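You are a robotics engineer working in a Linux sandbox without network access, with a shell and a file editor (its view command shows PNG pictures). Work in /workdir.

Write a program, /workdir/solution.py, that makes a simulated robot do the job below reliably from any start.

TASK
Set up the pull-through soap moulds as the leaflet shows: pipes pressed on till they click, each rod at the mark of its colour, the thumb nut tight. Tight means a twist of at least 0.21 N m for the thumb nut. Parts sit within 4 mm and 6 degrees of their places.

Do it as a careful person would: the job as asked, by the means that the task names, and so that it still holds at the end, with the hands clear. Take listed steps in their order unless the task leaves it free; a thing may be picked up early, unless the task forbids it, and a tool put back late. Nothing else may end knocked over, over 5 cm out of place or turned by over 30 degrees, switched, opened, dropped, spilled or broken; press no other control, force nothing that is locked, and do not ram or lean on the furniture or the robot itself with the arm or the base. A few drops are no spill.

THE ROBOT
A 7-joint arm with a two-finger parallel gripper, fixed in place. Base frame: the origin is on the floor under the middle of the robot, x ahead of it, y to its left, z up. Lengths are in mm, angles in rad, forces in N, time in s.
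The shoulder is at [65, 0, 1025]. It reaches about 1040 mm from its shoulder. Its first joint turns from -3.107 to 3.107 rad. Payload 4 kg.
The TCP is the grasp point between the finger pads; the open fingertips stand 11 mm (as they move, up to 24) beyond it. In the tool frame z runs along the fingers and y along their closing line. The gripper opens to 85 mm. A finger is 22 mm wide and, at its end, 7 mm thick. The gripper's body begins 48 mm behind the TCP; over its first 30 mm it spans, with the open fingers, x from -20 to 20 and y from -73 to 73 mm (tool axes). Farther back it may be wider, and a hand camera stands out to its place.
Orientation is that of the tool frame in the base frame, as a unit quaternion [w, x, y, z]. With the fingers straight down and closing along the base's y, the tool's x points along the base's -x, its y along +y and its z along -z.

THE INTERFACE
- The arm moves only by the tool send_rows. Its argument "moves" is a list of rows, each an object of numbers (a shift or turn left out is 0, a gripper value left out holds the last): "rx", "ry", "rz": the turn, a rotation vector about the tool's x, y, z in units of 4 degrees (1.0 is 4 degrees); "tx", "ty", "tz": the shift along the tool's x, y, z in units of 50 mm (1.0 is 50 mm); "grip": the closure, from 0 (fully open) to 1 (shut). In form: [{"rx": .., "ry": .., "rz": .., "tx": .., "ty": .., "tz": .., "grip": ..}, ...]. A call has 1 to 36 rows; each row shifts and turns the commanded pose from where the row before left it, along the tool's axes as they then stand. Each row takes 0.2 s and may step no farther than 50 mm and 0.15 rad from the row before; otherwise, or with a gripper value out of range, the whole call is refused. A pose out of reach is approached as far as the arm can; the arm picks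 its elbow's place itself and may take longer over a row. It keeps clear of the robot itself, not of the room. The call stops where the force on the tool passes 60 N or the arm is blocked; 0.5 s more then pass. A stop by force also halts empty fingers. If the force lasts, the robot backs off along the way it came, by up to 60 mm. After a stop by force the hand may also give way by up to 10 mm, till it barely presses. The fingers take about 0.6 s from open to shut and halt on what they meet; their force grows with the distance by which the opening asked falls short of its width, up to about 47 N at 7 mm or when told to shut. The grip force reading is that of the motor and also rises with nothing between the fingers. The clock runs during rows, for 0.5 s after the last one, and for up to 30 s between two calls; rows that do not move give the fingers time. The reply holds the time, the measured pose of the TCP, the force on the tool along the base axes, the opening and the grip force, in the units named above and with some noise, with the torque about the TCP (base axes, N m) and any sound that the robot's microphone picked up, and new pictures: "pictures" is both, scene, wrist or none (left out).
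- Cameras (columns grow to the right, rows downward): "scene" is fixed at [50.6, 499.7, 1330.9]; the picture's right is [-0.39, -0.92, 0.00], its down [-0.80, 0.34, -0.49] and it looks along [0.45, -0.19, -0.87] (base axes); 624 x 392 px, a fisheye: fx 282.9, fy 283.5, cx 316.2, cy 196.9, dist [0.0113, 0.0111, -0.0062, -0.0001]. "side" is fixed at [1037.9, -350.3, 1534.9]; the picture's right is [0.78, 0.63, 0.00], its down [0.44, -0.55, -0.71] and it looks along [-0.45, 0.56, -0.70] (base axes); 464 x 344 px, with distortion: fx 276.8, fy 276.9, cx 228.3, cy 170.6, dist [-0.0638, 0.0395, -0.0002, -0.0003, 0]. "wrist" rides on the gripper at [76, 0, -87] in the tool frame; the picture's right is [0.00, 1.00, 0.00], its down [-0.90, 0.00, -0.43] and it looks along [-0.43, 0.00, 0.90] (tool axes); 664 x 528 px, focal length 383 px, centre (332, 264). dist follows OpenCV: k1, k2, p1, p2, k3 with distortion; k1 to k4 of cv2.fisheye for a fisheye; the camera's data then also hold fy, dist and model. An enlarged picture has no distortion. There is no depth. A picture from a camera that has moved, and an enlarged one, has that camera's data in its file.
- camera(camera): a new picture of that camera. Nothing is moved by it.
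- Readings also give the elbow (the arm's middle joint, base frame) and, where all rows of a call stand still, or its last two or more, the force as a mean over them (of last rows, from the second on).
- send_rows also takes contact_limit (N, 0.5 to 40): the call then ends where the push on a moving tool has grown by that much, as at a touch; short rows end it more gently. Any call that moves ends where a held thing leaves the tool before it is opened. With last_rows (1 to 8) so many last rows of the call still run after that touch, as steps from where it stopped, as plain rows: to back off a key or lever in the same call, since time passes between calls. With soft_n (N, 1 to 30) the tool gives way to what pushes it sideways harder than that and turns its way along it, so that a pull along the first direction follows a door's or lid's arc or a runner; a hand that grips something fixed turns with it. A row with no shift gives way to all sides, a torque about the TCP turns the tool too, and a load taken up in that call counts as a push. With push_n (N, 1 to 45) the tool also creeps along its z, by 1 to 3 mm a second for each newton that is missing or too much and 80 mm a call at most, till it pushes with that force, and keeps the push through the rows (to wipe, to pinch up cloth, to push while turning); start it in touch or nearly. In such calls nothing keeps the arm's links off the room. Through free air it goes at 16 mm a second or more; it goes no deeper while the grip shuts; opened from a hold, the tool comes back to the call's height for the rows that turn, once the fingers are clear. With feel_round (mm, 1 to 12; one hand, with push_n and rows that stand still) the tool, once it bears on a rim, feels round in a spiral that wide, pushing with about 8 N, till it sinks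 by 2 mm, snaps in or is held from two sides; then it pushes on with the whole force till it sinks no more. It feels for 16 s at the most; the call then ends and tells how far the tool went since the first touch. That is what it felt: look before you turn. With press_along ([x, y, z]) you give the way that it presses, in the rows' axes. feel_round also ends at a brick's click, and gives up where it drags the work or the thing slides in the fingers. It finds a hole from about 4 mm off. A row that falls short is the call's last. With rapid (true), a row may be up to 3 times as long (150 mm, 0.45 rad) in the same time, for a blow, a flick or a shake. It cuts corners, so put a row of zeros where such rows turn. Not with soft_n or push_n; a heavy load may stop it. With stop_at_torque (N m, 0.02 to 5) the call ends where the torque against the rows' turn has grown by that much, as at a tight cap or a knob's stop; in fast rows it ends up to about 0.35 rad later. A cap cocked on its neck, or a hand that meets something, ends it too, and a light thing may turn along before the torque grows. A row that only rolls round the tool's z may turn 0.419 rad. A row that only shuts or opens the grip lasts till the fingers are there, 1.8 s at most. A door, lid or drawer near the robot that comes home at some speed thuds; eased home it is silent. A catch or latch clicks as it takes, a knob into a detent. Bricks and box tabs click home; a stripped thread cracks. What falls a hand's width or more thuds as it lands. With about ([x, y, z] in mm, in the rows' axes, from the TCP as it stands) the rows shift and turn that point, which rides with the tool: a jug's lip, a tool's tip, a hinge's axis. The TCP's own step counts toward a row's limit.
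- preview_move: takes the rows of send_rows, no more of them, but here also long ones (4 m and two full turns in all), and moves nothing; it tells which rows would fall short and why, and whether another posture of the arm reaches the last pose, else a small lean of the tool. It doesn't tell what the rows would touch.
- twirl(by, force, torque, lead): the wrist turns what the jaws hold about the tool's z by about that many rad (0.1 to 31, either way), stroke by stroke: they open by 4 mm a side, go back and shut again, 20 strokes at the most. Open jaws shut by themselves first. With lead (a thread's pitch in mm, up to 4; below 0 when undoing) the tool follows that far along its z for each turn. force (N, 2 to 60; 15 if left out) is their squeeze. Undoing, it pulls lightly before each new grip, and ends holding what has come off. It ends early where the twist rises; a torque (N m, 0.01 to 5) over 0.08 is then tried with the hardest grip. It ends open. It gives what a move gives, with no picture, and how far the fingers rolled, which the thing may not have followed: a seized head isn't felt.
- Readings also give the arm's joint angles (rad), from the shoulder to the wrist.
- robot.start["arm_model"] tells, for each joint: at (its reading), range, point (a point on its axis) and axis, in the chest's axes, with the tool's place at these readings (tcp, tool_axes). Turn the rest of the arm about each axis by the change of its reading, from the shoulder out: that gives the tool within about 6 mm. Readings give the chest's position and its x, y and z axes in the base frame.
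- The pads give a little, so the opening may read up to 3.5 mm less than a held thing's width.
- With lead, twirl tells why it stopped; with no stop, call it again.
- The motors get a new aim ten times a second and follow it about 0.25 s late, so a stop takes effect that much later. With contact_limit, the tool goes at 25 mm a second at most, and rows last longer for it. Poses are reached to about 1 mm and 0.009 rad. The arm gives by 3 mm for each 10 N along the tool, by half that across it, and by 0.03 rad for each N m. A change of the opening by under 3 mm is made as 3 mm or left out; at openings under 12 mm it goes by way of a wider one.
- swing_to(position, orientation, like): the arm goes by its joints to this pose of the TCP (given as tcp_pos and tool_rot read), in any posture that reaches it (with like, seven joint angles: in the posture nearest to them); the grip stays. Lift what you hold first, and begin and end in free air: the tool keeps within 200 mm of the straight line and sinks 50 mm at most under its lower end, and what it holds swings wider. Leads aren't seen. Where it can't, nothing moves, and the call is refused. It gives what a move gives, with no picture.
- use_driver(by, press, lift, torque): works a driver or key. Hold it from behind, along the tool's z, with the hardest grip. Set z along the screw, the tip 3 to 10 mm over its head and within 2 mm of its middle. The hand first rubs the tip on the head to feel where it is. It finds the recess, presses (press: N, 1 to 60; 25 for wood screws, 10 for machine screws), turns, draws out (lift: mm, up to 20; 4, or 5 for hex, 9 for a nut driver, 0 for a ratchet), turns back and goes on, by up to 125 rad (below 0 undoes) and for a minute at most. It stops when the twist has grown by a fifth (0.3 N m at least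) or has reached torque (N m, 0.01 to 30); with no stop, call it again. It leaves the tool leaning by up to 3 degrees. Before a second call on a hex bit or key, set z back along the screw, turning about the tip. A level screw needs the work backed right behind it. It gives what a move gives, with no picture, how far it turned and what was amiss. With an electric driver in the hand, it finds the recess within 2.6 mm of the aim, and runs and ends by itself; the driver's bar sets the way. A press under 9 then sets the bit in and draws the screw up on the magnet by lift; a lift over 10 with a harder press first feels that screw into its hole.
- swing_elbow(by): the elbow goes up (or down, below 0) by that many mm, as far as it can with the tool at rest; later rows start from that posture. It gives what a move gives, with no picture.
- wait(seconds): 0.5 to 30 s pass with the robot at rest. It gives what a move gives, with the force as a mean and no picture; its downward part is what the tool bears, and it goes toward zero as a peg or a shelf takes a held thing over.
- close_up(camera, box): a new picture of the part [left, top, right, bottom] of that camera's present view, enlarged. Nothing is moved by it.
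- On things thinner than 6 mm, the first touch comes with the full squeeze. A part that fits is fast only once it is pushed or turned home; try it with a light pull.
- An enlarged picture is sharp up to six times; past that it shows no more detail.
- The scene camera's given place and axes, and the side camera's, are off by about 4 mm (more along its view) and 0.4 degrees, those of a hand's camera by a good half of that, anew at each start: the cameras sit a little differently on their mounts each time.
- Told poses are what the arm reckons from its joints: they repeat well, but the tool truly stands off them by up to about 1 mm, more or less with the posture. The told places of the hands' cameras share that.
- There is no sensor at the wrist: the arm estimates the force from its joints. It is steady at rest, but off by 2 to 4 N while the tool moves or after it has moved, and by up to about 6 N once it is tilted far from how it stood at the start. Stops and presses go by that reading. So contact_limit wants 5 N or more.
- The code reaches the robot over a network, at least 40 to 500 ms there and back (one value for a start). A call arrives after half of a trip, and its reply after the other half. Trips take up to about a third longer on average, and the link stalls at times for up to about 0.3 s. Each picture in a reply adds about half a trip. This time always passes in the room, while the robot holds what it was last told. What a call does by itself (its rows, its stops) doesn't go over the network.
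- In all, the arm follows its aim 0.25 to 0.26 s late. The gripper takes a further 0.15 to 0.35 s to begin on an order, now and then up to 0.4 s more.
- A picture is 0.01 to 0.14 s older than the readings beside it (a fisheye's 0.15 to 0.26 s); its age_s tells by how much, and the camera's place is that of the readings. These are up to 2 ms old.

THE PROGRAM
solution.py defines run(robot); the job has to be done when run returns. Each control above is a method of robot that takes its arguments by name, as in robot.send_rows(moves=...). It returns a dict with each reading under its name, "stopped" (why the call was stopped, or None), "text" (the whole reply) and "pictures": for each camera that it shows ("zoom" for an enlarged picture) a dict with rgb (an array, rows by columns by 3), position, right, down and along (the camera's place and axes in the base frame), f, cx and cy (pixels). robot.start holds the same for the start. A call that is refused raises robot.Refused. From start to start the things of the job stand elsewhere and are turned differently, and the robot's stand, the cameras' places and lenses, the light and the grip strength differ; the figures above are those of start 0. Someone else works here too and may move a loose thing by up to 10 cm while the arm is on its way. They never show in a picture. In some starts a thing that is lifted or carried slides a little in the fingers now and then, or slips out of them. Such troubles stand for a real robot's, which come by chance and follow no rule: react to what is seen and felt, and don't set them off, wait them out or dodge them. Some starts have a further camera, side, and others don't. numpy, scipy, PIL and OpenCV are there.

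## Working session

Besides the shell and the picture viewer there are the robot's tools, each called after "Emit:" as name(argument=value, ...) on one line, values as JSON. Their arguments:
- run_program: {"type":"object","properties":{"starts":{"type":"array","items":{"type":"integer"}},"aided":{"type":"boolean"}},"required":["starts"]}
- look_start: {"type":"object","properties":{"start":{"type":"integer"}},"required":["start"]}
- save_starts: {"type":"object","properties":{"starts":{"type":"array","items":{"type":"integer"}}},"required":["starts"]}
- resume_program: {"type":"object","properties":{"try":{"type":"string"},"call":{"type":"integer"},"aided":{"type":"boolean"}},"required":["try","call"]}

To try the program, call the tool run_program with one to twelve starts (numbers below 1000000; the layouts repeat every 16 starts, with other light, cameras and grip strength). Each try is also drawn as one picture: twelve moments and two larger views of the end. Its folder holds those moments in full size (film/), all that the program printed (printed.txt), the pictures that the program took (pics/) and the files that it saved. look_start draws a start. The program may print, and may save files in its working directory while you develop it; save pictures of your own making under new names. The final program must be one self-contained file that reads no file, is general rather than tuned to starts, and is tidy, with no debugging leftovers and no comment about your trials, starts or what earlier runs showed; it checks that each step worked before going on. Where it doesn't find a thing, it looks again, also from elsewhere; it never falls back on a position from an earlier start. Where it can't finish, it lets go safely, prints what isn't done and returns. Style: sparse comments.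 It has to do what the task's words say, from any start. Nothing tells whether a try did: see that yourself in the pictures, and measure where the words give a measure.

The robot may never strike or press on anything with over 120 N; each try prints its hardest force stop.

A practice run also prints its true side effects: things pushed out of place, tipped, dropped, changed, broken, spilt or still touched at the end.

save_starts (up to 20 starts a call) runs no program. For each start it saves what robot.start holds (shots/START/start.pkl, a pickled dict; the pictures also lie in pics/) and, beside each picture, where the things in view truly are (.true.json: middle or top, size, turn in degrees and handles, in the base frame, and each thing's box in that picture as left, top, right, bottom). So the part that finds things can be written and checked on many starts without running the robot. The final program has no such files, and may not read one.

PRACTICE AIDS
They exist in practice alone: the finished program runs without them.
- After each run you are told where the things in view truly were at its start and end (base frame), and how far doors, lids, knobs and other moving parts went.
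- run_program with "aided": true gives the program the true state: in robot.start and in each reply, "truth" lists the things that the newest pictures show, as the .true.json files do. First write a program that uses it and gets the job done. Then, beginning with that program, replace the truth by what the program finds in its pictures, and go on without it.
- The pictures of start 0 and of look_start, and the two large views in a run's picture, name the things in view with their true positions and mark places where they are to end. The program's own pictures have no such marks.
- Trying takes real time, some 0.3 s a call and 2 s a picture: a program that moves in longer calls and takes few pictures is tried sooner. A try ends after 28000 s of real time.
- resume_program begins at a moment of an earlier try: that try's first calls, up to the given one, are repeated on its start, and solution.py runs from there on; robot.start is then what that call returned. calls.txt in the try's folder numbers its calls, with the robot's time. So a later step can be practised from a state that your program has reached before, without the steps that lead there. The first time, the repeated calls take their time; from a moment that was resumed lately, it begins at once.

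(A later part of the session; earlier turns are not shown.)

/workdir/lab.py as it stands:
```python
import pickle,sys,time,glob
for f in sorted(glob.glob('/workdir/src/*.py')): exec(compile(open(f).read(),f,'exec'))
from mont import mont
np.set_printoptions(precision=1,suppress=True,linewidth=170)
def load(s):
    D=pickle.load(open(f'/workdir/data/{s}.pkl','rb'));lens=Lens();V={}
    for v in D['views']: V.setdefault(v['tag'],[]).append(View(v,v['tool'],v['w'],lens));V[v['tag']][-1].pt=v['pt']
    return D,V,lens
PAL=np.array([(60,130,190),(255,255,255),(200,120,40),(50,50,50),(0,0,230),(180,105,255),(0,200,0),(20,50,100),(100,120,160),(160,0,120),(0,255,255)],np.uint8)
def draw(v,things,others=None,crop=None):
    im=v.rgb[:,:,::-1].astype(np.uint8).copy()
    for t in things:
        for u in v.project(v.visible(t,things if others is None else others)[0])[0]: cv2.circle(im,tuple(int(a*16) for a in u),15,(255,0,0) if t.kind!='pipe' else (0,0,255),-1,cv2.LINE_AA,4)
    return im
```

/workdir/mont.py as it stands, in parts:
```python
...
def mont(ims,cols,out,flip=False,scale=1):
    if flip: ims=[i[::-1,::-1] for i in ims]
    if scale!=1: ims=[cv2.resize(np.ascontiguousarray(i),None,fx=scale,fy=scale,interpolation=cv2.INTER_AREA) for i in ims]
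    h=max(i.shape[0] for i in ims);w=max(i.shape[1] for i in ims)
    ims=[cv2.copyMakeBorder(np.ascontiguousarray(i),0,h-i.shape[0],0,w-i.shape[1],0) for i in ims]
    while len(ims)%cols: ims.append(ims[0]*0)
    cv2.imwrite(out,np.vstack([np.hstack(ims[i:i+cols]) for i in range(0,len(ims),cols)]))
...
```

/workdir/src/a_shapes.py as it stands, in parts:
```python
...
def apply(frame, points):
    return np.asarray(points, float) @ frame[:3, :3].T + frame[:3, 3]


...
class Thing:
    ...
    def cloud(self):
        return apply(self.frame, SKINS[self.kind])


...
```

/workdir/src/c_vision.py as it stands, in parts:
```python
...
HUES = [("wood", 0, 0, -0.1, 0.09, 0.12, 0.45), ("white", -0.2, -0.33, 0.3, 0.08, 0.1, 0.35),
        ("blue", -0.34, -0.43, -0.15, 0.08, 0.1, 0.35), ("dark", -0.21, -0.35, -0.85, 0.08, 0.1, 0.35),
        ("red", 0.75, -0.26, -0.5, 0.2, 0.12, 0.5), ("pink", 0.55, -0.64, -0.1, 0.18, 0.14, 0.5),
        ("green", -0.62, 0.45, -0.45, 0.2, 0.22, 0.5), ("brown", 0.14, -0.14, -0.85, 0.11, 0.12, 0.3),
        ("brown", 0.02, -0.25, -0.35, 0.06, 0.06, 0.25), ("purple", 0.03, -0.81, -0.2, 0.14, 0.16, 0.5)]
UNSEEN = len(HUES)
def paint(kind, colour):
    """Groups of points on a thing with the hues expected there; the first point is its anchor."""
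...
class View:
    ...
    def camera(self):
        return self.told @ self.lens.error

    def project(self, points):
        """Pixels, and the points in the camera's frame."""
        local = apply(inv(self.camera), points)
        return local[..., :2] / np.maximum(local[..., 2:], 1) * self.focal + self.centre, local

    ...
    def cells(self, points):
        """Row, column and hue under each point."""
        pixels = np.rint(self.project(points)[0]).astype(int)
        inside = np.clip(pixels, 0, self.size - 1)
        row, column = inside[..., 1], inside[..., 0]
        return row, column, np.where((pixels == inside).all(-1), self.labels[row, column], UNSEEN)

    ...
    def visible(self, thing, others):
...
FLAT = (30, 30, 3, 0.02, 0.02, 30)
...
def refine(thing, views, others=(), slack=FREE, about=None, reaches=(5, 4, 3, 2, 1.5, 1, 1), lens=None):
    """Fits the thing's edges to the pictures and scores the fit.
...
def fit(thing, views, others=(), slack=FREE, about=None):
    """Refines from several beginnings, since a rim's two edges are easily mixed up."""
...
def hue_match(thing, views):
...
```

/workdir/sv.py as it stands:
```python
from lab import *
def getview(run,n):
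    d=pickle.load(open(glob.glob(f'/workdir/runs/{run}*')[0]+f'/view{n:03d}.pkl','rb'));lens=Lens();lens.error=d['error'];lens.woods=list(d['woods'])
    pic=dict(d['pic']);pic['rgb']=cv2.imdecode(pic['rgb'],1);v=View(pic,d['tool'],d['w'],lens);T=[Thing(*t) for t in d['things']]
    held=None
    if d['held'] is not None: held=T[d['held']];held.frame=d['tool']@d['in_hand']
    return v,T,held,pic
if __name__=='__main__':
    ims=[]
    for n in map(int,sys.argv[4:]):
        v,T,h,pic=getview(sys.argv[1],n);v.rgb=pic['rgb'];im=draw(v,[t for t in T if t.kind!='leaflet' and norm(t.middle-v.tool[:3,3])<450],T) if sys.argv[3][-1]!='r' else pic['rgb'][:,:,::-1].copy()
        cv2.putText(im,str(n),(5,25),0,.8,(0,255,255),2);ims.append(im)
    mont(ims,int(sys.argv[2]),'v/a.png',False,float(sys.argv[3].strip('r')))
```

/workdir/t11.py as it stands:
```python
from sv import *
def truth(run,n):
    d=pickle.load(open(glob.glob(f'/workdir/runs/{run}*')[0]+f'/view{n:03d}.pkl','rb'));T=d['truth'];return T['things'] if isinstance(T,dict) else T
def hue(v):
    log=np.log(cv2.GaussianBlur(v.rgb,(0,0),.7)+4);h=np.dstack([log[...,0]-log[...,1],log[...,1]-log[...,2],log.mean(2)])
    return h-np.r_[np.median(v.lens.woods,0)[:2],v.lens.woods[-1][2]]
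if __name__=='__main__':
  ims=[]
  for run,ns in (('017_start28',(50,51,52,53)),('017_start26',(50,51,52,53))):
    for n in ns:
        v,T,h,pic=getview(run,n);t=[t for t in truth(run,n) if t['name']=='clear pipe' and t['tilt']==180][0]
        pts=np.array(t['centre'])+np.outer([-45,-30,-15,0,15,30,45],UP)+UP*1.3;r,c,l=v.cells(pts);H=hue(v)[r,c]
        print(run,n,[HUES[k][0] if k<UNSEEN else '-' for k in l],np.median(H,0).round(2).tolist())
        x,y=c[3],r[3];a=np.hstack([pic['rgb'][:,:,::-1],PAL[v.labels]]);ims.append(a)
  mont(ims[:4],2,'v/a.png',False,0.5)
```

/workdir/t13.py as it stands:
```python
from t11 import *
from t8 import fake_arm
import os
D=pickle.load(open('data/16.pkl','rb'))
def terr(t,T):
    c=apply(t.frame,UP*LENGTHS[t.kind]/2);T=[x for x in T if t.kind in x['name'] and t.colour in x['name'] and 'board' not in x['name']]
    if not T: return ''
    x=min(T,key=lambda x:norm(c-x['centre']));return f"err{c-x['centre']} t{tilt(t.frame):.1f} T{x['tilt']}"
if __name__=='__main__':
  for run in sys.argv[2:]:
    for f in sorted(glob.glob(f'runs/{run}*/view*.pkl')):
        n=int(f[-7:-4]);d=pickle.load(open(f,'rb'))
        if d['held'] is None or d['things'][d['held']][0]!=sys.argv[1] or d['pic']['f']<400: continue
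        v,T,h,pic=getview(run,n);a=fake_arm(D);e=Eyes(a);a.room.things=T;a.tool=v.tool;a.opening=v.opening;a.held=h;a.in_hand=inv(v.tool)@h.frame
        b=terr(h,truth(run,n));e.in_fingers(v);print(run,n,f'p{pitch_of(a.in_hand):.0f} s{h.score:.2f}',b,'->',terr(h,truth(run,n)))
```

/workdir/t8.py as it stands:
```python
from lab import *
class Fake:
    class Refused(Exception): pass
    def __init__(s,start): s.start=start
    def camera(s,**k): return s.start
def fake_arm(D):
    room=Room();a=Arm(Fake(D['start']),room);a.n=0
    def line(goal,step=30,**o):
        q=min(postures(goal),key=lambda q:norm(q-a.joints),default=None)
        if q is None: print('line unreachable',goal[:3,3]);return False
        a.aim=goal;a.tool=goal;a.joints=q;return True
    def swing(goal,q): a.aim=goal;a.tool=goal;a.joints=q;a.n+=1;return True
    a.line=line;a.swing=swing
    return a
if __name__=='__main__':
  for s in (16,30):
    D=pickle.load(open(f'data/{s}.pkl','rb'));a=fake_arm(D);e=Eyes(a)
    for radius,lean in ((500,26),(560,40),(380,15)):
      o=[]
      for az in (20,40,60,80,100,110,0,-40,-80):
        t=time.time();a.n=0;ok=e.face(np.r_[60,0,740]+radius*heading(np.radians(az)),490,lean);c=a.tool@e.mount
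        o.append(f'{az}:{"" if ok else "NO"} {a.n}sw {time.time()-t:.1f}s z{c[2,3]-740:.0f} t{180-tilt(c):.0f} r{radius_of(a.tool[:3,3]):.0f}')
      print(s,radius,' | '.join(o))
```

Emit:
run_program(starts=[26,28,19,31], aided=true)

```text
start 26: the program ran to its end; ended at 492 s after 270 calls; force stops 0; side effects: none; picture: runs/018_start26/film.png
truly, at the start (base frame, mm): column stand middle [445.0, 360.0, 832.0], turned -140.0 degrees; pipe bung middle [306.0, 210.0, 755.0], turned 38.0 degrees; pipe bung middle [-29.0, 587.0, 755.0], turned 150.0 degrees; pipe bung middle [15.0, 666.0, 755.0], turned -30.0 degrees; pink pull rod middle [769.0, 285.0, 814.0], turned 34.0 degrees; green pull rod middle [585.0, 240.0, 822.0], turned 170.0 degrees; brown pull rod middle [742.0, 118.0, 822.0], turned -130.0 degrees; three-armed yoke middle [552.0, 83.0, 764.0], turned -43.0 degrees; clear pipe middle [180.0, 389.0, 773.0], turned 16.0 degrees; clear pipe middle [121.0, 581.0, 808.0], turned -45.0 degrees; clear pipe middle [202.0, 570.0, 775.0], turned -140.0 degrees; thumb nut middle [690.0, 5.0, 750.0], turned 65.0 degrees; pipe board middle [156.0, 545.0, 744.0], turned -45.0 degrees
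truly, at the end (base frame, mm): column stand middle [445.0, 360.0, 832.0], turned -140.0 degrees; pipe bung middle [389.0, 350.0, 773.0], turned 143.0 degrees; pipe bung middle [465.0, 414.0, 773.0], turned 65.0 degrees; pipe bung middle [483.0, 316.0, 773.0], turned -126.0 degrees; pink pull rod middle [769.0, 285.0, 814.0], turned 34.0 degrees; green pull rod middle [585.0, 240.0, 822.0], turned 170.0 degrees; brown pull rod middle [742.0, 118.0, 822.0], turned -130.0 degrees; three-armed yoke middle [552.0, 83.0, 764.0], turned -43.0 degrees; clear pipe middle [389.0, 350.0, 836.0], turned -168.0 degrees; clear pipe middle [465.0, 414.0, 836.0], turned -88.0 degrees; clear pipe middle [483.0, 316.0, 836.0], turned -1.0 degrees; thumb nut middle [690.0, 5.0, 750.0], turned 65.0 degrees; pull rod board middle [591.0, 102.0, 749.0], turned -43.0 degrees; pull-through mould leaflet middle [597.0, 615.0, 873.0], turned -60.0 degrees; pipe board middle [156.0, 545.0, 744.0], turned -45.0 degrees
the green rod is nowhere in sight
CRASH ValueError('min() iterable argument is empty')

start 28: the program ran to its end; ended at 1027 s after 456 calls; force stops 0; side effects: none; picture: runs/018_start28/film.png
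truly, at the start (base frame, mm): column stand middle [505.0, 320.0, 832.0], turned -153.0 degrees; pipe bung middle [374.0, 139.0, 755.0], turned -94.0 degrees; pipe bung middle [263.0, 286.0, 755.0], turned -155.0 degrees; pipe bung middle [430.0, 543.0, 755.0], turned 91.0 degrees; pink pull rod middle [712.0, 132.0, 822.0], turned -42.0 degrees; green pull rod middle [639.0, 172.0, 822.0], turned -174.0 degrees; brown pull rod middle [796.0, 93.0, 822.0], turned 143.0 degrees; three-armed yoke middle [607.0, 38.0, 764.0], turned -42.0 degrees; clear pipe middle [28.0, 556.0, 768.0], turned -36.0 degrees; clear pipe middle [192.0, 510.0, 808.0], turned -45.0 degrees; clear pipe middle [291.0, 573.0, 776.0], turned -68.0 degrees; thumb nut middle [768.0, -26.0, 750.0], turned 138.0 degrees; pull rod board middle [645.0, 58.0, 749.0], turned -42.0 degrees
truly, at the end (base frame, mm): column stand middle [405.0, 318.0, 832.0], turned -153.0 degrees; pipe bung middle [431.0, 266.0, 773.0], turned -127.0 degrees; pipe bung middle [347.0, 320.0, 773.0], turned -27.0 degrees; pipe bung middle [436.0, 366.0, 773.0], turned 128.0 degrees; pink pull rod middle [431.0, 265.0, 862.0], turned -22.0 degrees; green pull rod middle [436.0, 365.0, 862.0], turned -148.0 degrees; brown pull rod middle [347.0, 319.0, 862.0], turned -179.0 degrees; three-armed yoke middle [415.0, 334.0, 902.0], turned -33.0 degrees; clear pipe middle [347.0, 320.0, 836.0], turned -38.0 degrees; clear pipe middle [436.0, 366.0, 836.0], turned -67.0 degrees; clear pipe middle [431.0, 266.0, 836.0], turned -69.0 degrees; thumb nut middle [405.0, 318.0, 918.0], turned -29.0 degrees; pipe board middle [227.0, 474.0, 744.0], turned -45.0 degrees; pull-through mould leaflet middle [697.0, 519.0, 873.0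], turned -43.0 degrees; pull rod board middle [645.0, 58.0, 749.0], turned -42.0 degrees
the stand was not where it had been
the bung has slipped out of the fingers
the pipe has slipped out of the fingers
the pipe has slipped out of the fingers
the pipe has slipped out of the fingers
the nut lies otherwise than it seemed

start 19: the program ran to its end; ended at 899 s after 404 calls; force stops 0; side effects: none; picture: runs/018_start19/film.png
truly, at the start (base frame, mm): column stand middle [407.0, 455.0, 832.0], turned -68.0 degrees; pipe bung middle [201.0, 394.0, 755.0], turned -126.0 degrees; pipe bung middle [292.0, 650.0, 760.0], turned 20.0 degrees; pipe bung middle [198.0, 835.0, 755.0], turned -103.0 degrees; pink pull rod middle [687.0, 251.0, 822.0], turned 175.0 degrees; green pull rod middle [613.0, 301.0, 822.0], turned -124.0 degrees; brown pull rod middle [711.0, 159.0, 822.0], turned -74.0 degrees; three-armed yoke middle [561.0, 146.0, 764.0], turned -49.0 degrees; clear pipe middle [50.0, 486.0, 776.0], turned 50.0 degrees; clear pipe middle [97.0, 635.0, 808.0], turned -49.0 degrees; clear pipe middle [166.0, 696.0, 808.0], turned -49.0 degrees; thumb nut middle [636.0, 92.0, 758.0], turned -49.0 degrees; pull rod board middle [602.0, 162.0, 749.0], turned -49.0 degrees; pull-through mould leaflet middle [646.0, 629.0, 873.0], turned -49.0 degrees
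truly, at the end (base frame, mm): column stand middle [407.0, 455.0, 832.0], turned -68.0 degrees; pipe bung middle [362.0, 491.0, 773.0], turned -95.0 degrees; pipe bung middle [461.0, 477.0, 773.0], turned 54.0 degrees; pipe bung middle [399.0, 398.0, 773.0], turned 139.0 degrees; pink pull rod middle [461.0, 476.0, 862.0], turned -150.0 degrees; green pull rod middle [361.0, 490.0, 862.0], turned -89.0 degrees; brown pull rod middle [399.0, 397.0, 862.0], turned -41.0 degrees; three-armed yoke middle [561.0, 146.0, 764.0], turned -49.0 degrees; clear pipe middle [399.0, 398.0, 836.0], turned -142.0 degrees; clear pipe middle [362.0, 491.0, 836.0], turned -40.0 degrees; clear pipe middle [461.0, 477.0, 836.0], turned -72.0 degrees; thumb nut middle [636.0, 92.0, 758.0], turned -49.0 degrees
the pipe was not where it had been
the pipe is not seated
the brown rod is nowhere in sight
CRASH ValueError('min() iterable argument is empty')

start 31: the program ran to its end; ended at 1019 s after 444 calls; force stops 0; side effects: none; picture: runs/018_start31/film.png
truly, at the start (base frame, mm): column stand middle [523.0, -93.0, 832.0], turned -114.0 degrees; pipe bung middle [301.0, -86.0, 755.0], turned -111.0 degrees; pipe bung middle [515.0, 104.0, 760.0], turned -45.0 degrees; pipe bung middle [330.0, 147.0, 761.0], turned -18.0 degrees; pink pull rod middle [642.0, -381.0, 814.0], turned 6.0 degrees; green pull rod middle [540.0, -297.0, 822.0], turned -145.0 degrees; brown pull rod middle [560.0, -472.0, 822.0], turned 137.0 degrees; three-armed yoke middle [406.0, -362.0, 764.0], turned -92.0 degrees; clear pipe middle [364.0, 263.0, 776.0], turned 3.0 degrees; clear pipe middle [447.0, 287.0, 808.0], turned -102.0 degrees; clear pipe middle [551.0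, 275.0, 776.0], turned -33.0 degrees; thumb nut middle [360.0, -518.0, 750.0], turned 88.0 degrees; pull rod board middle [446.0, -378.0, 749.0], turned -92.0 degrees; pull-through mould leaflet middle [817.0, -120.0, 873.0], turned -80.0 degrees
truly, at the end (base frame, mm): column stand middle [523.0, -93.0, 832.0], turned -114.0 degrees; pipe bung middle [576.0, -117.0, 773.0], turned -102.0 degrees; pipe bung middle [517.0, -35.0, 773.0], turned 27.0 degrees; pipe bung middle [476.0, -127.0, 773.0], turned -164.0 degrees; pink pull rod middle [575.0, -117.0, 862.0], turned 27.0 degrees; green pull rod middle [517.0, -35.0, 862.0], turned -110.0 degrees; brown pull rod middle [475.0, -127.0, 862.0], turned 165.0 degrees; three-armed yoke middle [540.0, -100.0, 902.0], turned -114.0 degrees; clear pipe middle [476.0, -127.0, 836.0], turned 159.0 degrees; clear pipe middle [517.0, -35.0, 836.0], turned 177.0 degrees; clear pipe middle [576.0, -117.0, 836.0], turned -119.0 degrees; thumb nut middle [523.0, -93.0, 918.0], turned -76.0 degrees; pull-through mould leaflet middle [817.0, -120.0, 873.0], turned -80.0 degrees; pull rod board middle [446.0, -378.0, 749.0], turned -92.0 degrees; pipe board middle [437.0, 238.0, 744.0], turned -102.0 degrees
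the pipe was not where it had been
the pipe was not where it had been
```

```bash
cd /workdir; grep '== state' runs/018_start31/log.txt | tr '\n' ';'; echo; awk '/== state rod0/{f=1} f' runs/018_start31/log.txt | grep -v -E 'in_fingers|line_up' | cut -c1-210; grep -B3 -A22 -i 'twirl\|rolled' runs/018_start31/replies.txt | grep -v -E 'chest|elbow|joint angles' | tail -32 | cut -c1-300
```

```text
  66.1 == state bung0 call 28 real 156.84 cpu 72.32; 138.3 == state bung1 call 52 real 218.09 cpu 76.87; 272.3 == state bung2 call 122 real 388.89 cpu 102.25; 350.6 == state pipe0 call 171 real 472.17 cpu 107.63; 395.3 == state pipe1 call 199 real 531.53 cpu 110.15; 517.4 == state pipe2 call 261 real 662.56 cpu 118.69; 613.5 == state rod0 call 319 real 780.50 cpu 123.93; 651.3 == state rod1 call 343 real 824.02 cpu 126.77; 692.5 == state rod2 call 368 real 871.09 cpu 129.81; 733.5 == state yoke0 call 393 real 915.47 cpu 132.50; 771.4 == state nut0 call 417 real 961.44 cpu 135.53;
 613.5 == state rod0 call 319 real 780.50 cpu 123.93
 617.6 confirm [<green rod [ 540.  -297.   822.7] t0.0 s0.84 err[0.  0.  0.7] T0> v105] -> True
 627.1 pick [<green rod [ 539.4 -296.6  852.2] t0.6 s0.76 err[-0.6  0.4 -0.8] T0> [517.  -34.8 789.4]] -> None
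 633.7 confirm [<stand [523.7 -92.9 771.4] t0.0 s0.83 err[0.6 0.1 0.9] T0> v109] -> True
 641.8 lower [[517.6 -35.3 789.4] 99 1.00] -> 99.38
 647.9    reply stopped in row 26: touch {} tcp [517.8 -34.8 926.5] F [-0.6 -1.1  1.7] w 11.90 
 647.9 lower [[517.6 -35.3 789.4] -4 4.00] -> -1.72
 647.9 sink [[517.6 -35.3 789.4] 108 2.50] -> None
 651.3 confirm [<green rod [517.3 -34.9 863.6] t0.0 s0.70 err[0.3 0.1 1.6] T0> v111] -> True
 651.3 check [<green rod [517.6 -35.3 863.9] t0.0 s0.70 err[ 0.6 -0.3  1.9] T0> [517.6 -35.3 789.4]] -> None
 651.3 == state rod1 call 343 real 824.02 cpu 126.77
 657.5 confirm [<brown rod [ 560.8 -471.9  823.3] t0.0 s0.81 err[0.8 0.1 1.3] T0> v113] -> True
 666.7 pick [<brown rod [ 560.6 -471.9  852.8] t0.4 s0.77 err[ 0.6  0.1 -0.2] T0> [ 476.7 -127.   789.4]] -> None
 674.6 confirm [<stand [523.7 -92.5 771.4] t0.0 s0.88 err[0.6 0.5 0.9] T0> v117] -> True
 682.9 lower [[ 476.7 -126.6  789.4] 99 1.00] -> 99.72
 689.1    reply stopped in row 26: touch {} tcp [ 473.8 -125.5  927.3] F [-0.4 -0.2 -0.9] w 11.90 
 689.1 lower [[ 476.7 -126.6  789.4] -4 4.00] -> -1.48
 689.1 sink [[ 476.7 -126.6  789.4] 108 2.50] -> None
 692.5 confirm [<brown rod [ 475.9 -126.8  863.9] t0.0 s0.78 err[0.9 0.2 1.9] T0> v119] -> True
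 692.5 check [<brown rod [ 476.7 -126.6  863.9] t0.0 s0.78 err[1.7 0.4 1.9] T0> [ 476.7 -126.6  789.4]] -> None
 692.5 == state rod2 call 368 real 871.09 cpu 129.81
 699.5 confirm [<pink rod [ 642.  -381.   814.9] t0.0 s0.83 err[0.  0.  0.9] T0> v121] -> True
 708.6 pick [<pink rod [ 641.1 -380.5  843.3] t0.5 s0.82 err[ 0.1  0.5 -0.7] T0> [ 576.6 -116.1  789.4]] -> None
 715.6 confirm [<stand [523.2 -92.8 771.4] t0.0 s0.85 err[0.2 0.2 0.9] T0> v125] -> True
 723.7 lower [[ 576.2 -116.4  789.4] 99 1.00] -> 98.90
 729.6 lower [[ 576.2 -116.4  789.4] -4 4.00] -> -1.20
 729.6 sink [[ 576.2 -116.4  789.4] 108 2.50] -> None
 733.5 confirm [<pink rod [ 575.5 -116.6  862.6] t0.0 s0.75 err[0.5 0.4 0.6] T0> v127] -> True
 733.5 check [<pink rod [ 576.1 -116.5  863.9] t0.0 s0.75 err[1.1 0.5 1.9] T0> [ 576.2 -116.4  789.4]] -> None
 733.5 == state yoke0 call 393 real 915.47 cpu 132.50
 740.7 confirm [<yoke [ 387.7 -361.   765.2] t0.0 s0.85 err[-18.3   1.    1.2] T0> v129] -> True
 750.1 pick [<yoke [ 387.4 -360.5  795.3] t0.1 s0.72 err[-18.6   0.5   1.3] T0> [523.1 -92.8 897.4]] -> None
 756.6 confirm [<stand [523.3 -92.7 771.4] t0.0 s0.79 err[0.2 0.3 0.9] T0> v133] -> True
 765.2 lower [[523.2 -92.7 897.4] 32 1.00] -> 30.99
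 768.0    reply stopped in row 9: touch {} tcp [ 543.4 -101.4  923.6] F [ 0.2 -0.5  1.3] w 24.10 
 768.0 lower [[523.2 -92.7 897.4] -4 4.00] -> 0.49
 768.0 sink [[523.2 -92.7 897.4] 41 2.50] -> None
 771.4 confirm [<yoke [523.3 -92.8 904.2] t0.0 s0.87 err[-16.7   7.2   2.2] T0> v135] -> True
 771.4 check [<yoke [523.2 -92.7 903.4] t0.0 s0.87 err[-16.8   7.3   1.4] T0> [523.2 -92.7 897.4]] -> None
 771.4 == state nut0 call 417 real 961.44 cpu 135.53
 779.0 confirm [<nut [ 360.8 -517.8  749.3] t1.3 s0.73 err[ 0.8  0.2 -0.7] T0> v137] -> True
 788.9 pick [<nut [ 360.2 -516.3  778.4] t0.7 s0.65 err[ 0.2  0.7 -1.6] T0> [523.2 -92.7 909.4]] -> None
 794.8 confirm [<stand [523.3 -92.8 771.4] t0.0 s0.80 err[0.3 0.1 0.9] T0> v141] -> True
 802.9 lower [[523.2 -92.9 909.4] 9 1.00] -> 9.07
 870.2    reply  {'fingers rolled': 16.232, 'strokes': 6} tcp [523.5 -93.1 949.2] F [-0.8  0.5  0.6] w 48.10 
 932.2    reply  {'fingers rolled': 12.566, 'strokes': 5} tcp [523.4 -92.9 946.9] F [ 0.3  1.2 -0.4] w 47.60 
 993.8    reply  {'fingers rolled': 12.566, 'strokes': 5} tcp [523.8 -93.1 944.5] F [ 0.  -1.6 -0.1] w 47.60 
1015.9    reply the twist at the wrist rose to the torque asked for {'fingers rolled': 0.175, 'strokes': 2} tcp [523.9 -93.3 944.4] F [-0.6 -1.1 -1.3] w 47.60 
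1015.9 screw [[523.2 -92.9 909.4]] -> None
1019.0 confirm [<nut [523.9 -93.5 919. ] t0.0 s0.66 err[ 0.9 -0.5  1. ] T0> v143] -> True
1019.0 check [<nut [523.2 -92.9 919.4] t0.0 s0.66 err[0.2 0.1 1.4] T0> [523.2 -92.9 909.4]] -> None
grip_width: 47.6
grasp_force: 0.1
fingers rolled: 12.566
strokes: 5

t: 1015.9
tcp_pos: [523.9, -93.3, 944.4]
tool_rot: [-0.005, 0.866, -0.499, -0.014]
wrist_force: [-0.6, -1.1, -1.3]
mean force: [-0.53, -0.96, -1.29]
wrist_torque: [0.09, -0.09, 0.05]
grip_width: 47.6
grasp_force: 0.0
fingers rolled: 0.175
strokes: 2
stopped: the twist at the wrist rose to the torque asked for

t: 1017.0
tcp_pos: [523.9, -93.3, 944.4]
tool_rot: [-0.005, 0.866, -0.499, -0.014]
wrist_force: [-0.5, -1.1, -1.3]
mean force: [-0.56, -1.08, -1.31]
wrist_torque: [0.1, -0.08, 0.05]
grip_width: 47.6
grasp_force: 0.0
joints allow a turn about the tool's z of: [3.142, -4.887]

t: 1019.0
tcp_pos: [524.9, -95.5, 1024.3]
tool_rot: [-0.005, 0.866, -0.5, -0.013]
wrist_force: [-1.1, 0.8, -1.1]
wrist_torque: [-0.13, 0.01, -0.1]
```

```bash
cd /workdir; for r in 26 19 31; do echo "#### $r"; grep -B4 -E 'PRINT' runs/018_start$r/log.txt | grep -v -E 'line_up|^--' | cut -c1-200; done
```

```text
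#### 26
 407.1 find [rod green [v64 v65 v66 v67 v68 v69 v70 v71 v72 v73] ..] -> []
 432.7 find [rod green [v64 v65 v66 v67 v68 v69 v70 v71 v72 v73] ..] -> []
 432.7 !! seek [<green rod [586.1 239.7 823.9] t0.2 s0.81 err[ 1.1 -0.3  1.9] T0>] Trouble('the green rod is nowhere in sight')
 432.7 !! set_down [] Trouble('the green rod is nowhere in sight')
 432.7 PRINT the green rod is nowhere in sight
#### 19
 203.9 == state bung1 call 76 real 282.97 cpu 78.08
 245.8 find [pipe  [v29 v30 v31] ..] -> [<pipe [ 85.2 528.3 775.5] t90.1 s0.66 err[ 0.2 -0.7 -0.5] T90>]
 245.8 seek [<pipe [ 85.2 528.3 775.5] t90.1 s0.73 err[ 0.2 -0.7 -0.5] T90>] -> None
 245.8 !! pick [<bung [201.4 393.9 757.8] t0.8 s0.72 err[ 0.4 -0.1  2.8] T0> [360.6 490.  759.5]] Trouble('the pipe was not where it had been')
 245.8 PRINT the pipe was not where it had been
 437.9    reply  {'heard': 'snap'} tcp [462.  478.4 891.4] F [-4.8 -4.4 26. ] w 55.20 
 437.9 push [28] -> tcp [462.  478.4 891.4] F [-4.8 -4.4 26. ]
 442.6 confirm [<pipe [463.5 479.2 838.6] t0.0 s0.74 err[1.5 1.2 1.6] T1> v62] -> True
 442.6 !! check [<pipe [463.5 479.2 838.6] t0.0 s0.74 err[1.5 1.2 1.6] T1> [460.4 475.9 777.5]] Trouble('the pipe is not seated')
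 442.6 PRINT the pipe is not seated
 874.8 find [rod brown [v118 v119 v120 v121 v122 v123 v124 v125 v126 v127] ..] -> []
 897.9 find [rod brown [v118 v119 v120 v121 v122 v123 v124 v125 v126 v127] ..] -> []
 897.9 !! seek [<brown rod [399.  397.5 864. ] t0.0 s0.77 err[-0.   0.5  2. ] T0>] Trouble('the brown rod is nowhere in sight')
 897.9 !! check [<brown rod [399.  397.5 864. ] t0.0 s0.77 err[-0.   0.5  2. ] T0> [399.  397.5 789.5]] Trouble('the brown rod is nowhere in sight')
 897.9 PRINT the brown rod is nowhere in sight
#### 31
 156.2 pick [<bung [330.7 146.7 792.7] t13.2 s0.76 err[ 0.7 -0.3  1.7] T13> [ 476.3 -127.4  759.4]] -> None
 212.1 find [pipe  [v25 v26 v27 v28 v29 v30 v31 v32 v33] ..] -> [<pipe [348.3 268.  775.7] t89.8 s0.52 err[-0.7 -0.  -0.3] T90>]
 212.1 seek [<pipe [348.3 268.  775.7] t89.8 s0.71 err[-0.7 -0.  -0.3] T90>] -> None
 212.1 !! set_down [] Trouble('the pipe was not where it had been')
 212.1 PRINT the pipe was not where it had been
 408.4 confirm [<pipe [551.  275.6 776.8] t90.1 s0.78 err[-4.   3.6  0.8] T90> v70] -> False
 428.3 find [pipe  [v71 v72 v73] ..] -> [<pipe [555.  272.  775.1] t90.2 s0.79 err[-0.   0.  -0.9] T90>]
 428.3 seek [<pipe [555.  272.  775.1] t90.2 s0.78 err[-0.   0.  -0.9] T90>] -> None
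 428.3 !! pick [<pipe [555.  272.  775.1] t90.2 s0.78 err[-0.   0.  -0.9] T90> [ 476.3 -127.2  777.4]] Trouble('the pipe was not where it had been')
 428.3 PRINT the pipe was not where it had been
```

```bash
cd /workdir; grep -B6 -A3 -E 'PRINT' runs/018_start28/log.txt | grep -v -E 'line_up|^--' | cut -c1-180
```

```text
  73.9 find [nut  [v0 v1 v2 v3 v4 v5 v6] .. 1] -> [<nut [767.5 -26.4 749.7] t3.5 s0.80 err[-0.5 -0.4 -0.3] T0>]
  73.9 find [pipe  [v0 v1 v2 v3 v4 v5 v6] .. 3] -> [<pipe [290.8 573.  776.2] t90.7 s0.69 err[-0.2  0.   0.2] T90> <pipe [ 27.2 556.5 768.7] t89.9 s0.80 err[-0.8  0.5  0.7] T90> <p
  73.9 == state bung0 call 28 real 183.50 cpu 77.22
 124.9 find [stand  [v14 v15 v16] ..] -> [<stand [404.5 317.8 770.7] t0.0 s0.75 err[-0.5 -0.2  0.2] T0>]
 124.9 seek [<stand [404.5 317.8 770.7] t0.0 s0.77 err[-0.5 -0.2  0.2] T0>] -> None
 124.9 !! pick [<bung [429.7 542.8 755.4] t1.6 s0.71 err[-0.3 -0.2  0.4] T0> [535.7 368.3 759.1]] Trouble('the stand was not where it had been')
 124.9 PRINT the stand was not where it had been
 136.0 confirm [<bung [430.1 543.5 756.9] t0.0 s0.78 err[0.1 0.5 1.9] T0> v18] -> True
 145.4 in_fingers v19 <bung [430.1 542.9 786.4] t0.6 s0.72 err[0.1 0.9 1.4] T0> d [-0.6 -0.1  0.9] rot [-0.1 -0.7  0. ] w 55.70
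 145.4 pick [<bung [430.1 542.9 786.4] t0.6 s0.72 err[0.1 0.9 1.4] T0> [435.9 366.5 758.7]] -> None
 165.6 confirm [<bung [435.4 367.4 775.3] t0.0 s0.68 err[-0.6  1.4  2.3] T0> v24] -> True
 165.6 check [<bung [435.5 366.3 773.7] t0.0 s0.68 err[-0.5  0.3  0.7] T0> [435.5 366.3 758.7]] -> None
 165.6 == state bung1 call 62 real 259.55 cpu 86.35
 175.9 confirm [<bung [262.8 286.7 757. ] t0.0 s0.74 err[-0.2  0.7  2. ] T0> v26] -> True
 185.1 in_fingers v27 <bung [263.1 286.7 786.4] t0.7 s0.73 err[0.1 0.7 1.4] T0> d [-0.4  0.2  1. ] rot [-0.  -0.6  0. ] w 55.20
 185.1 pick [<bung [263.1 286.7 786.4] t0.7 s0.73 err[0.1 0.7 1.4] T0> [346.2 320.3 758.7]] -> None
 197.0 PRINT the bung has slipped out of the fingers
 215.4 find [bung  [v29 v30 v31] ..] -> [<bung [357.4 343.2 780.1] t0.8 s0.69 err[-0.6  0.2 -0.9] T0>]
 215.4 seek [<bung [357.4 343.2 780.1] t0.8 s0.73 err[-0.6  0.2 -0.9] T0>] -> None
 227.8 confirm [<bung [357.4 344.1 782.5] t0.0 s0.66 err[-0.6  1.1  1.5] T0> v33] -> True
 342.0 check [<pipe [436.4 366.8 839.6] t0.0 s0.75 err[-0.6 -0.2  3.6] T0> [436.4 366.8 779.6]] -> None
 342.0 == state pipe1 call 165 real 460.58 cpu 104.47
 350.1 confirm [<pipe [287.9 572.5 775.8] t90.5 s0.75 err[-3.1 -0.5 -0.2] T90> v57] -> True
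 359.2 in_fingers v58 <pipe [286.6 572.2 800.2] t64.5 s0.44 err[ 1.6 -0.8 22.2] T95> d [5.  0.3 3.5] rot [-0.8 23.9 -0.8] w 55.20
 359.2 pick [<pipe [286.6 572.2 800.2] t64.5 s0.44 err[ 1.6 -0.8 22.2] T95> [347.  321.1 779.6]] -> None
 362.1 !! set_down [] Slipped('the pipe has slipped out of the fingers')
 362.1 PRINT the pipe has slipped out of the fingers
 379.4 find [pipe  [v59 v60 v61] ..] -> [<pipe [258.1 600.  774.6] t90.6 s0.63 err[-0.9 -0.  -1.4] T90>]
 379.4 seek [<pipe [258.1 600.  774.6] t90.6 s0.44 err[-0.9 -0.  -1.4] T90>] -> None
 391.8 confirm [<pipe [ 26.7 555.5 768.8] t90.3 s0.71 err[-1.3 -0.5  0.8] T90> v63] -> True
 420.6    reply stopped in row 11: touch {} tcp [474.4 141.3 841.4] F [0.7 0.2 0.3] w 56.00 
 420.6 lower [[472.  144.  741.1] -4 1.00] -> 0.16
 424.0 confirm [<pipe [472.9 143.7 800.2] t0.0 s0.71 err[ 0.9 -1.3  0.2] T0> v68] -> True
 424.0 set_down [] -> None
 431.9 confirm [<pipe [472.7 145.  801.3] t0.0 s0.79 err[ 0.7 -0.   1.3] T0> v70] -> True
 441.3 !! pick [<pipe [472.7 145.  801.3] t0.0 s0.79 err[ 0.7 -0.   1.3] T0> [347.  321.1 779.6]] Slipped('the pipe has slipped out of the fingers')
 441.3 PRINT the pipe has slipped out of the fingers
 457.3 find [pipe  [v71 v72 v73] ..] -> [<pipe [471.9 144.7 799.7] t0.3 s0.62 err[-0.1 -0.3 -0.3] T0>]
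 457.3 seek [<pipe [471.9 144.7 799.7] t0.3 s0.79 err[-0.1 -0.3 -0.3] T0>] -> None
 466.2 confirm [<pipe [472.5 144.7 801.1] t0.0 s0.79 err[ 0.5 -0.3  1.1] T0> v75] -> True
 544.7    reply stopped in row 10: touch {} tcp [467.7 146.2 842.3] F [ 0.8 -3.2  1.3] w 54.70 
 544.7 lower [[472.  144.  741.1] -4 1.00] -> 0.24
 548.0 confirm [<pipe [473.  143.7 800.7] t0.0 s0.69 err[-1.  -0.3  0.7] T180> v88] -> True
 548.0 set_down [] -> None
 560.0 confirm [<pipe [474.4 144.  801.1] t0.0 s0.79 err[ 0.4 -0.   1.1] T180> v90] -> True
 569.3 !! pick [<pipe [474.4 144.  801.1] t0.0 s0.79 err[-1.6 -1.   1.1] T180> [431.5 265.9 775.6]] Slipped('the pipe has slipped out of the fingers')
 569.3 PRINT the pipe has slipped out of the fingers
 585.6 find [pipe  [v91 v92 v93] ..] -> [<pipe [475.1 145.4 799.5] t0.2 s0.62 err[-0.9  0.4 -0.5] T180>]
 585.6 seek [<pipe [475.1 145.4 799.5] t0.2 s0.79 err[-0.9  0.4 -0.5] T180>] -> None
 595.0 confirm [<pipe [476.1 145.6 801.3] t0.0 s0.79 err[0.1 0.6 1.3] T180> v95] -> True
 780.4 sink [[404.4 317.9 899.6] 41 2.50] -> None
 783.7 confirm [<yoke [404.6 317.8 903.1] t0.0 s0.79 err[-10.4 -16.2   1.1] T0> v133] -> True
 783.7 check [<yoke [404.4 317.9 905.6] t0.0 s0.79 err[-10.6 -16.1   3.6] T0> [404.4 317.9 899.6]] -> None
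 783.7 == state nut0 call 424 real 968.35 cpu 145.29
 791.2 confirm [<nut [767.1 -25.6 745.7] t0.0 s0.65 err[-0.9  0.4 -4.3] T0> v135] -> True
 791.2 !! pick [<nut [767.1 -25.6 745.7] t0.0 s0.65 err[-0.9  0.4 -4.3] T0> [404.4 317.9 911.6]] Trouble('the nut lies otherwise than it seemed')
 791.2 PRINT the nut lies otherwise than it seemed
 798.1 confirm [<nut [766.4 -25.3 746.6] t0.0 s0.65 err[-1.6  0.7 -3.4] T0> v137] -> True
 807.5 in_fingers v138 <nut [766.8 -25.7 777.8] t1.8 s0.63 err[-1.2  0.3 -2.2] T0> d [ 0.7  0.3 -0.9] rot [-0.2  1.7 -0. ] w 32.30
 807.5 pick [<nut [766.8 -25.7 777.8] t1.8 s0.63 err[-1.2  0.3 -2.2] T0> [404.4 317.9 911.6]] -> None
```

```bash
cd /workdir; cat > t16.py <<'E'
from t13 import *
for run,ns,name in (('018_start26',(63,64,65,66,67),'green rod'),('018_start19',(117,118),'brown rod'),('018_start31',(24,70),'pipe')):
    v,T,h,pic=getview(run,ns[0]);t=min([t for t in T if t.name==name],key=lambda t:norm(t.middle-v.tool[:3,3]))
    for n in ns:
        v,T2,h,pic=getview(run,n)
        if name=='pipe': T=T2;t=min([t for t in T if t.name==name],key=lambda t:norm(t.middle-v.tool[:3,3]))
        x=Thing(t.kind,t.frame,t.colour);o=[y for y in T if y is not t];c=refine(x,[v],o,FLAT)[1]
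        print(run,n,c,f's{x.score:.2f} hue{hue_match(x,[v]):.2f}',[[HUES[k][0] if k<UNSEEN else '-' for k in v.cells(apply(x.frame,p))[2]] for p,_ in paint(t.kind,t.colour)],np.median(v.lens.woods,0).round(2).tolist(),v.lens.woods[-1].round(2).tolist())
E
OMP_NUM_THREADS=1 python t16.py; python - <<'E'
import sys;sys.argv=['x']
from sv import *
ims=[]
for run,n in (('018_start26',63),('018_start26',64),('018_start19',117),('018_start31',70)):
    v,T,h,pic=getview(run,n);v.rgb=pic['rgb'];ims.append(draw(v,[t for t in T if t.kind!='leaflet'],T))
mont(ims,2,'v/a.png',False,.9)
E
```

```text
018_start26 63 154 s0.23 hue0.00 [['blue', 'blue', 'blue'], ['blue', 'blue', 'blue', 'blue', 'blue', 'blue', 'blue', 'blue', 'blue', 'blue', 'blue', 'blue']] [0.1899999976158142, 0.3199999928474426, 5.059999942779541] [0.1899999976158142, 0.3100000023841858, 5.159999847412109]
018_start26 64 152 s0.36 hue0.00 [['blue', 'blue', 'blue'], ['blue', 'blue', 'blue', 'blue', 'blue', 'blue', 'blue', 'blue', 'blue', 'blue', 'blue', 'blue']] [0.1899999976158142, 0.3199999928474426, 5.059999942779541] [0.1899999976158142, 0.3199999928474426, 5.090000152587891]
018_start26 65 158 s0.26 hue0.00 [['blue', 'blue', 'blue'], ['blue', 'blue', 'blue', 'blue', 'blue', 'blue', 'blue', 'blue', 'blue', 'blue', 'blue', 'blue']] [0.1899999976158142, 0.3199999928474426, 5.050000190734863] [0.18000000715255737, 0.3100000023841858, 4.989999771118164]
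018_start26 66 158 s0.35 hue0.00 [['blue', 'blue', 'blue'], ['blue', 'blue', 'blue', 'blue', 'blue', 'blue', 'blue', 'blue', 'blue', 'blue', 'white', 'blue']] [0.1899999976158142, 0.3199999928474426, 5.059999942779541] [0.1899999976158142, 0.3199999928474426, 5.119999885559082]
018_start26 67 149 s0.20 hue0.00 [['blue', 'blue', 'blue'], ['blue', 'blue', 'blue', 'blue', 'blue', 'blue', 'blue', 'blue', 'blue', 'blue', 'blue', 'blue']] [0.1899999976158142, 0.3199999928474426, 5.059999942779541] [0.1899999976158142, 0.3199999928474426, 5.090000152587891]
018_start19 117 154 s0.72 hue0.54 [['brown', 'brown', 'brown'], ['blue', 'blue', 'brown', 'dark', 'blue', 'blue', 'white', 'dark', 'dark', 'dark', 'blue', 'blue']] [0.17000000178813934, 0.36000001430511475, 4.739999771118164] [0.17000000178813934, 0.36000001430511475, 4.820000171661377]
018_start19 118 158 s0.62 hue0.50 [['brown', 'brown', 'brown'], ['dark', 'dark', 'dark', 'dark', 'blue', 'dark', 'dark', 'dark', 'dark', 'white', 'blue', 'blue']] [0.17000000178813934, 0.36000001430511475, 4.739999771118164] [0.17000000178813934, 0.36000001430511475, 4.769999980926514]
018_start31 24 106 s0.77 hue1.00 [['blue', 'blue', 'blue', 'blue', 'blue', '-', '-']] [0.25, 0.44999998807907104, 4.989999771118164] [0.23999999463558197, 0.41999998688697815, 5.050000190734863]
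018_start31 70 221 s0.41 hue1.00 [['blue', 'blue', 'blue', 'blue', 'blue', 'blue', 'white']] [0.25, 0.44999998807907104, 4.980000019073486] [0.25, 0.4699999988079071, 5.059999942779541]
```

View /workdir/v/a.png

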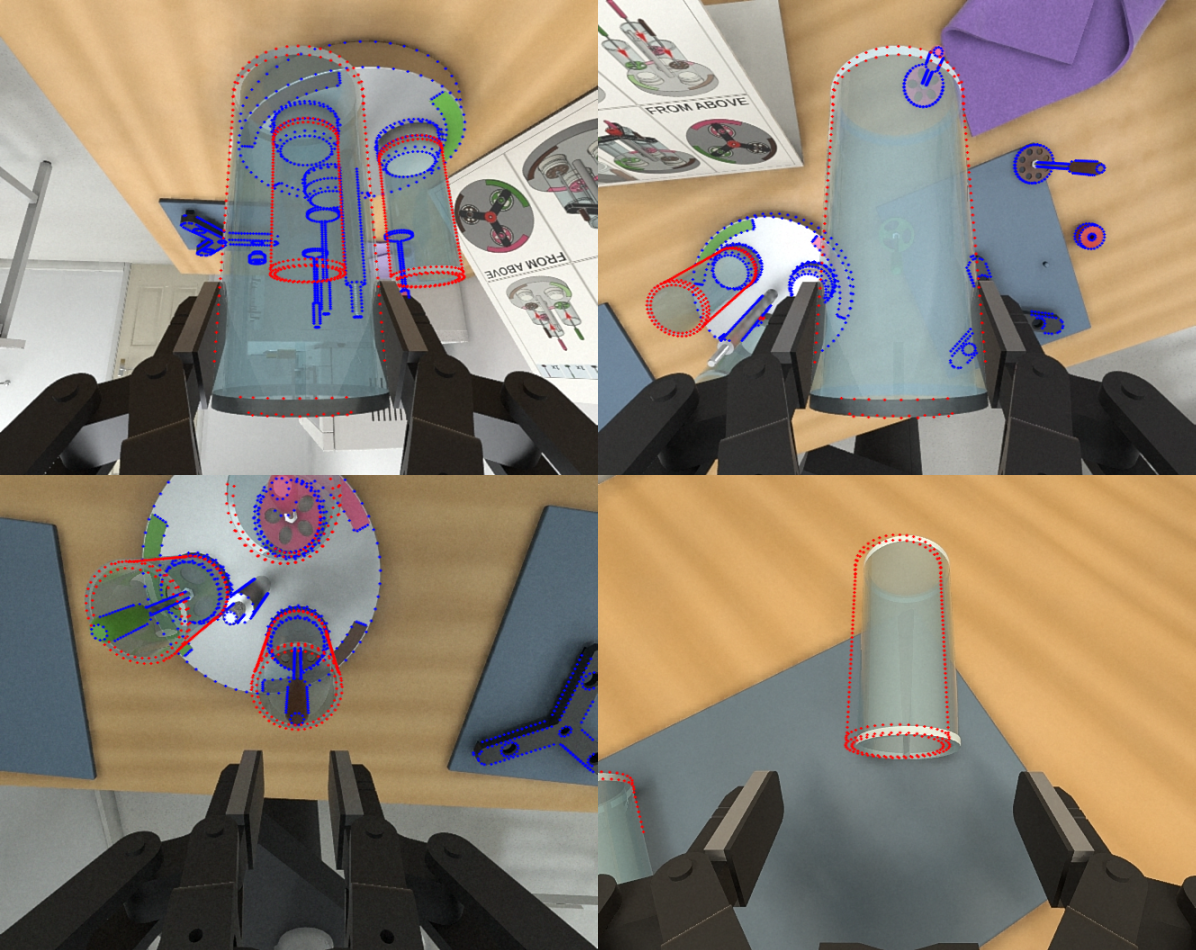

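```bash
cd /workdir; python - <<'E'
import sys;sys.argv=['x']
from t13 import *
ims=[]
for run,n in (('018_start28',138),('018_start31',142),('018_start31',143),('018_start31',137)):
    v,T,h,pic=getview(run,n);t=[t for t in T if t.kind=='nut'][0];fit(t,[v],T);print(terr(t,truth(run,n)),t.score)
    u=v.project(t.cloud())[0];lo=(u.min(0)-15).astype(int).clip(0);hi=(u.max(0)+15).astype(int);k=450/(hi-lo).max()
    im=cv2.resize(pic['rgb'][lo[1]:hi[1],lo[0]:hi[0],::-1],None,fx=k,fy=k,interpolation=cv2.INTER_CUBIC)
    for p in v.project(v.visible(t,T)[0])[0]: cv2.circle(im,tuple(((p-lo+.5)*k).astype(int).tolist()),2,(255,255,0),-1)
    ims.append(cv2.copyMakeBorder(im,0,460-im.shape[0],0,460-im.shape[1],0))
mont(ims,4,'v/a.png',False,.8)
E
```

```text
err[-0.9 -0.  -1.8] t2.4 T0 0.6288875894052892
err[-0.2  0.6 -1.1] t1.0 T2 0.6487209548263426
err[ 2.4 -1.1 27.6] t3.8 T0 0.3044059117426365
err[ 0.8  0.2 -0.7] t1.3 T0 0.7306630617985649
```

View /workdir/v/a.png

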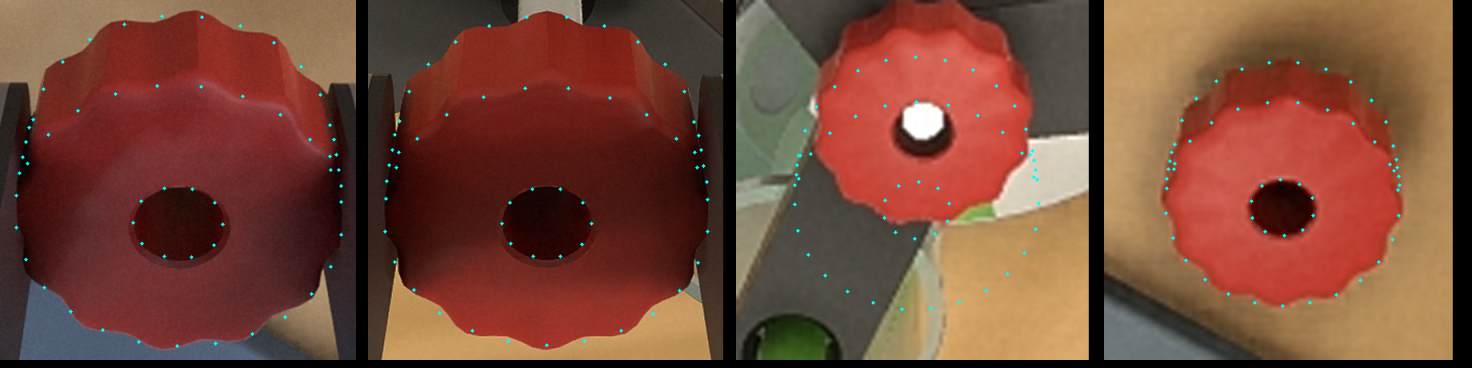

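```bash
cd /workdir; tail -9 runs/018_start31/calls.txt; awk '/== state nut0/{f=1} f' runs/018_start28/log.txt | grep -E 'reply|lower' | cut -c1-170; cat > solution.py <<'E'
import numpy as np
def run(robot):
    def nut():
        T=robot.camera(camera='wrist')['truth'];T=T['things'] if isinstance(T,dict) else T
        return [(t['centre'],t['yaw']) for t in T if 'nut' in t['name'] or 'stand' in t['name']]
    def show(tag,r): print(tag,r['wrist_torque'][2],r['grip_width'],r['stopped'],r.get('heard'),r.get('fingers rolled'),nut())
    def probe():
        show('shut',robot.send_rows(moves=[{'grip':1},{},{}],pictures='none'))
        for k in range(7): show(f'back{k}',robot.send_rows(moves=[{'rz':-.15},{},{}],pictures='none'))
        robot.send_rows(moves=[{'grip':.45}],pictures='none')
    print(nut());probe()
    for tq in (.3,.3,.4,.6,.9,1.3):
        show(f'twirl{tq}',robot.twirl(by=3,force=15,torque=tq,lead=1.25))
E
```

```text
430 800.2 s send_rows
431 802.9 s send_rows
432 870.2 s twirl
433 932.2 s twirl
434 993.8 s twirl
435 1015.9 s twirl
436 1017.0 s send_rows
437 1019.0 s send_rows
438 1019.3 s camera
 821.6 lower [[404.9 318.  907.6] 9 1.00] -> 9.75
 889.5    reply  {'fingers rolled': 16.232, 'strokes': 6} tcp [406.1 318.2 944.9] F [ 1.  -1.5 -0.3] w 48.30 
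 952.5    reply  {'fingers rolled': 12.566, 'strokes': 5} tcp [405.6 318.2 943.5] F [ 2.1 -2.6 -0.6] w 47.70 
1023.8    reply the twist at the wrist rose to the torque asked for {'fingers rolled': 11.886, 'strokes': 6} tcp [405.8 317.8 941.2] F [ 0.7 -1.2 -0.2] w 47.70 
```

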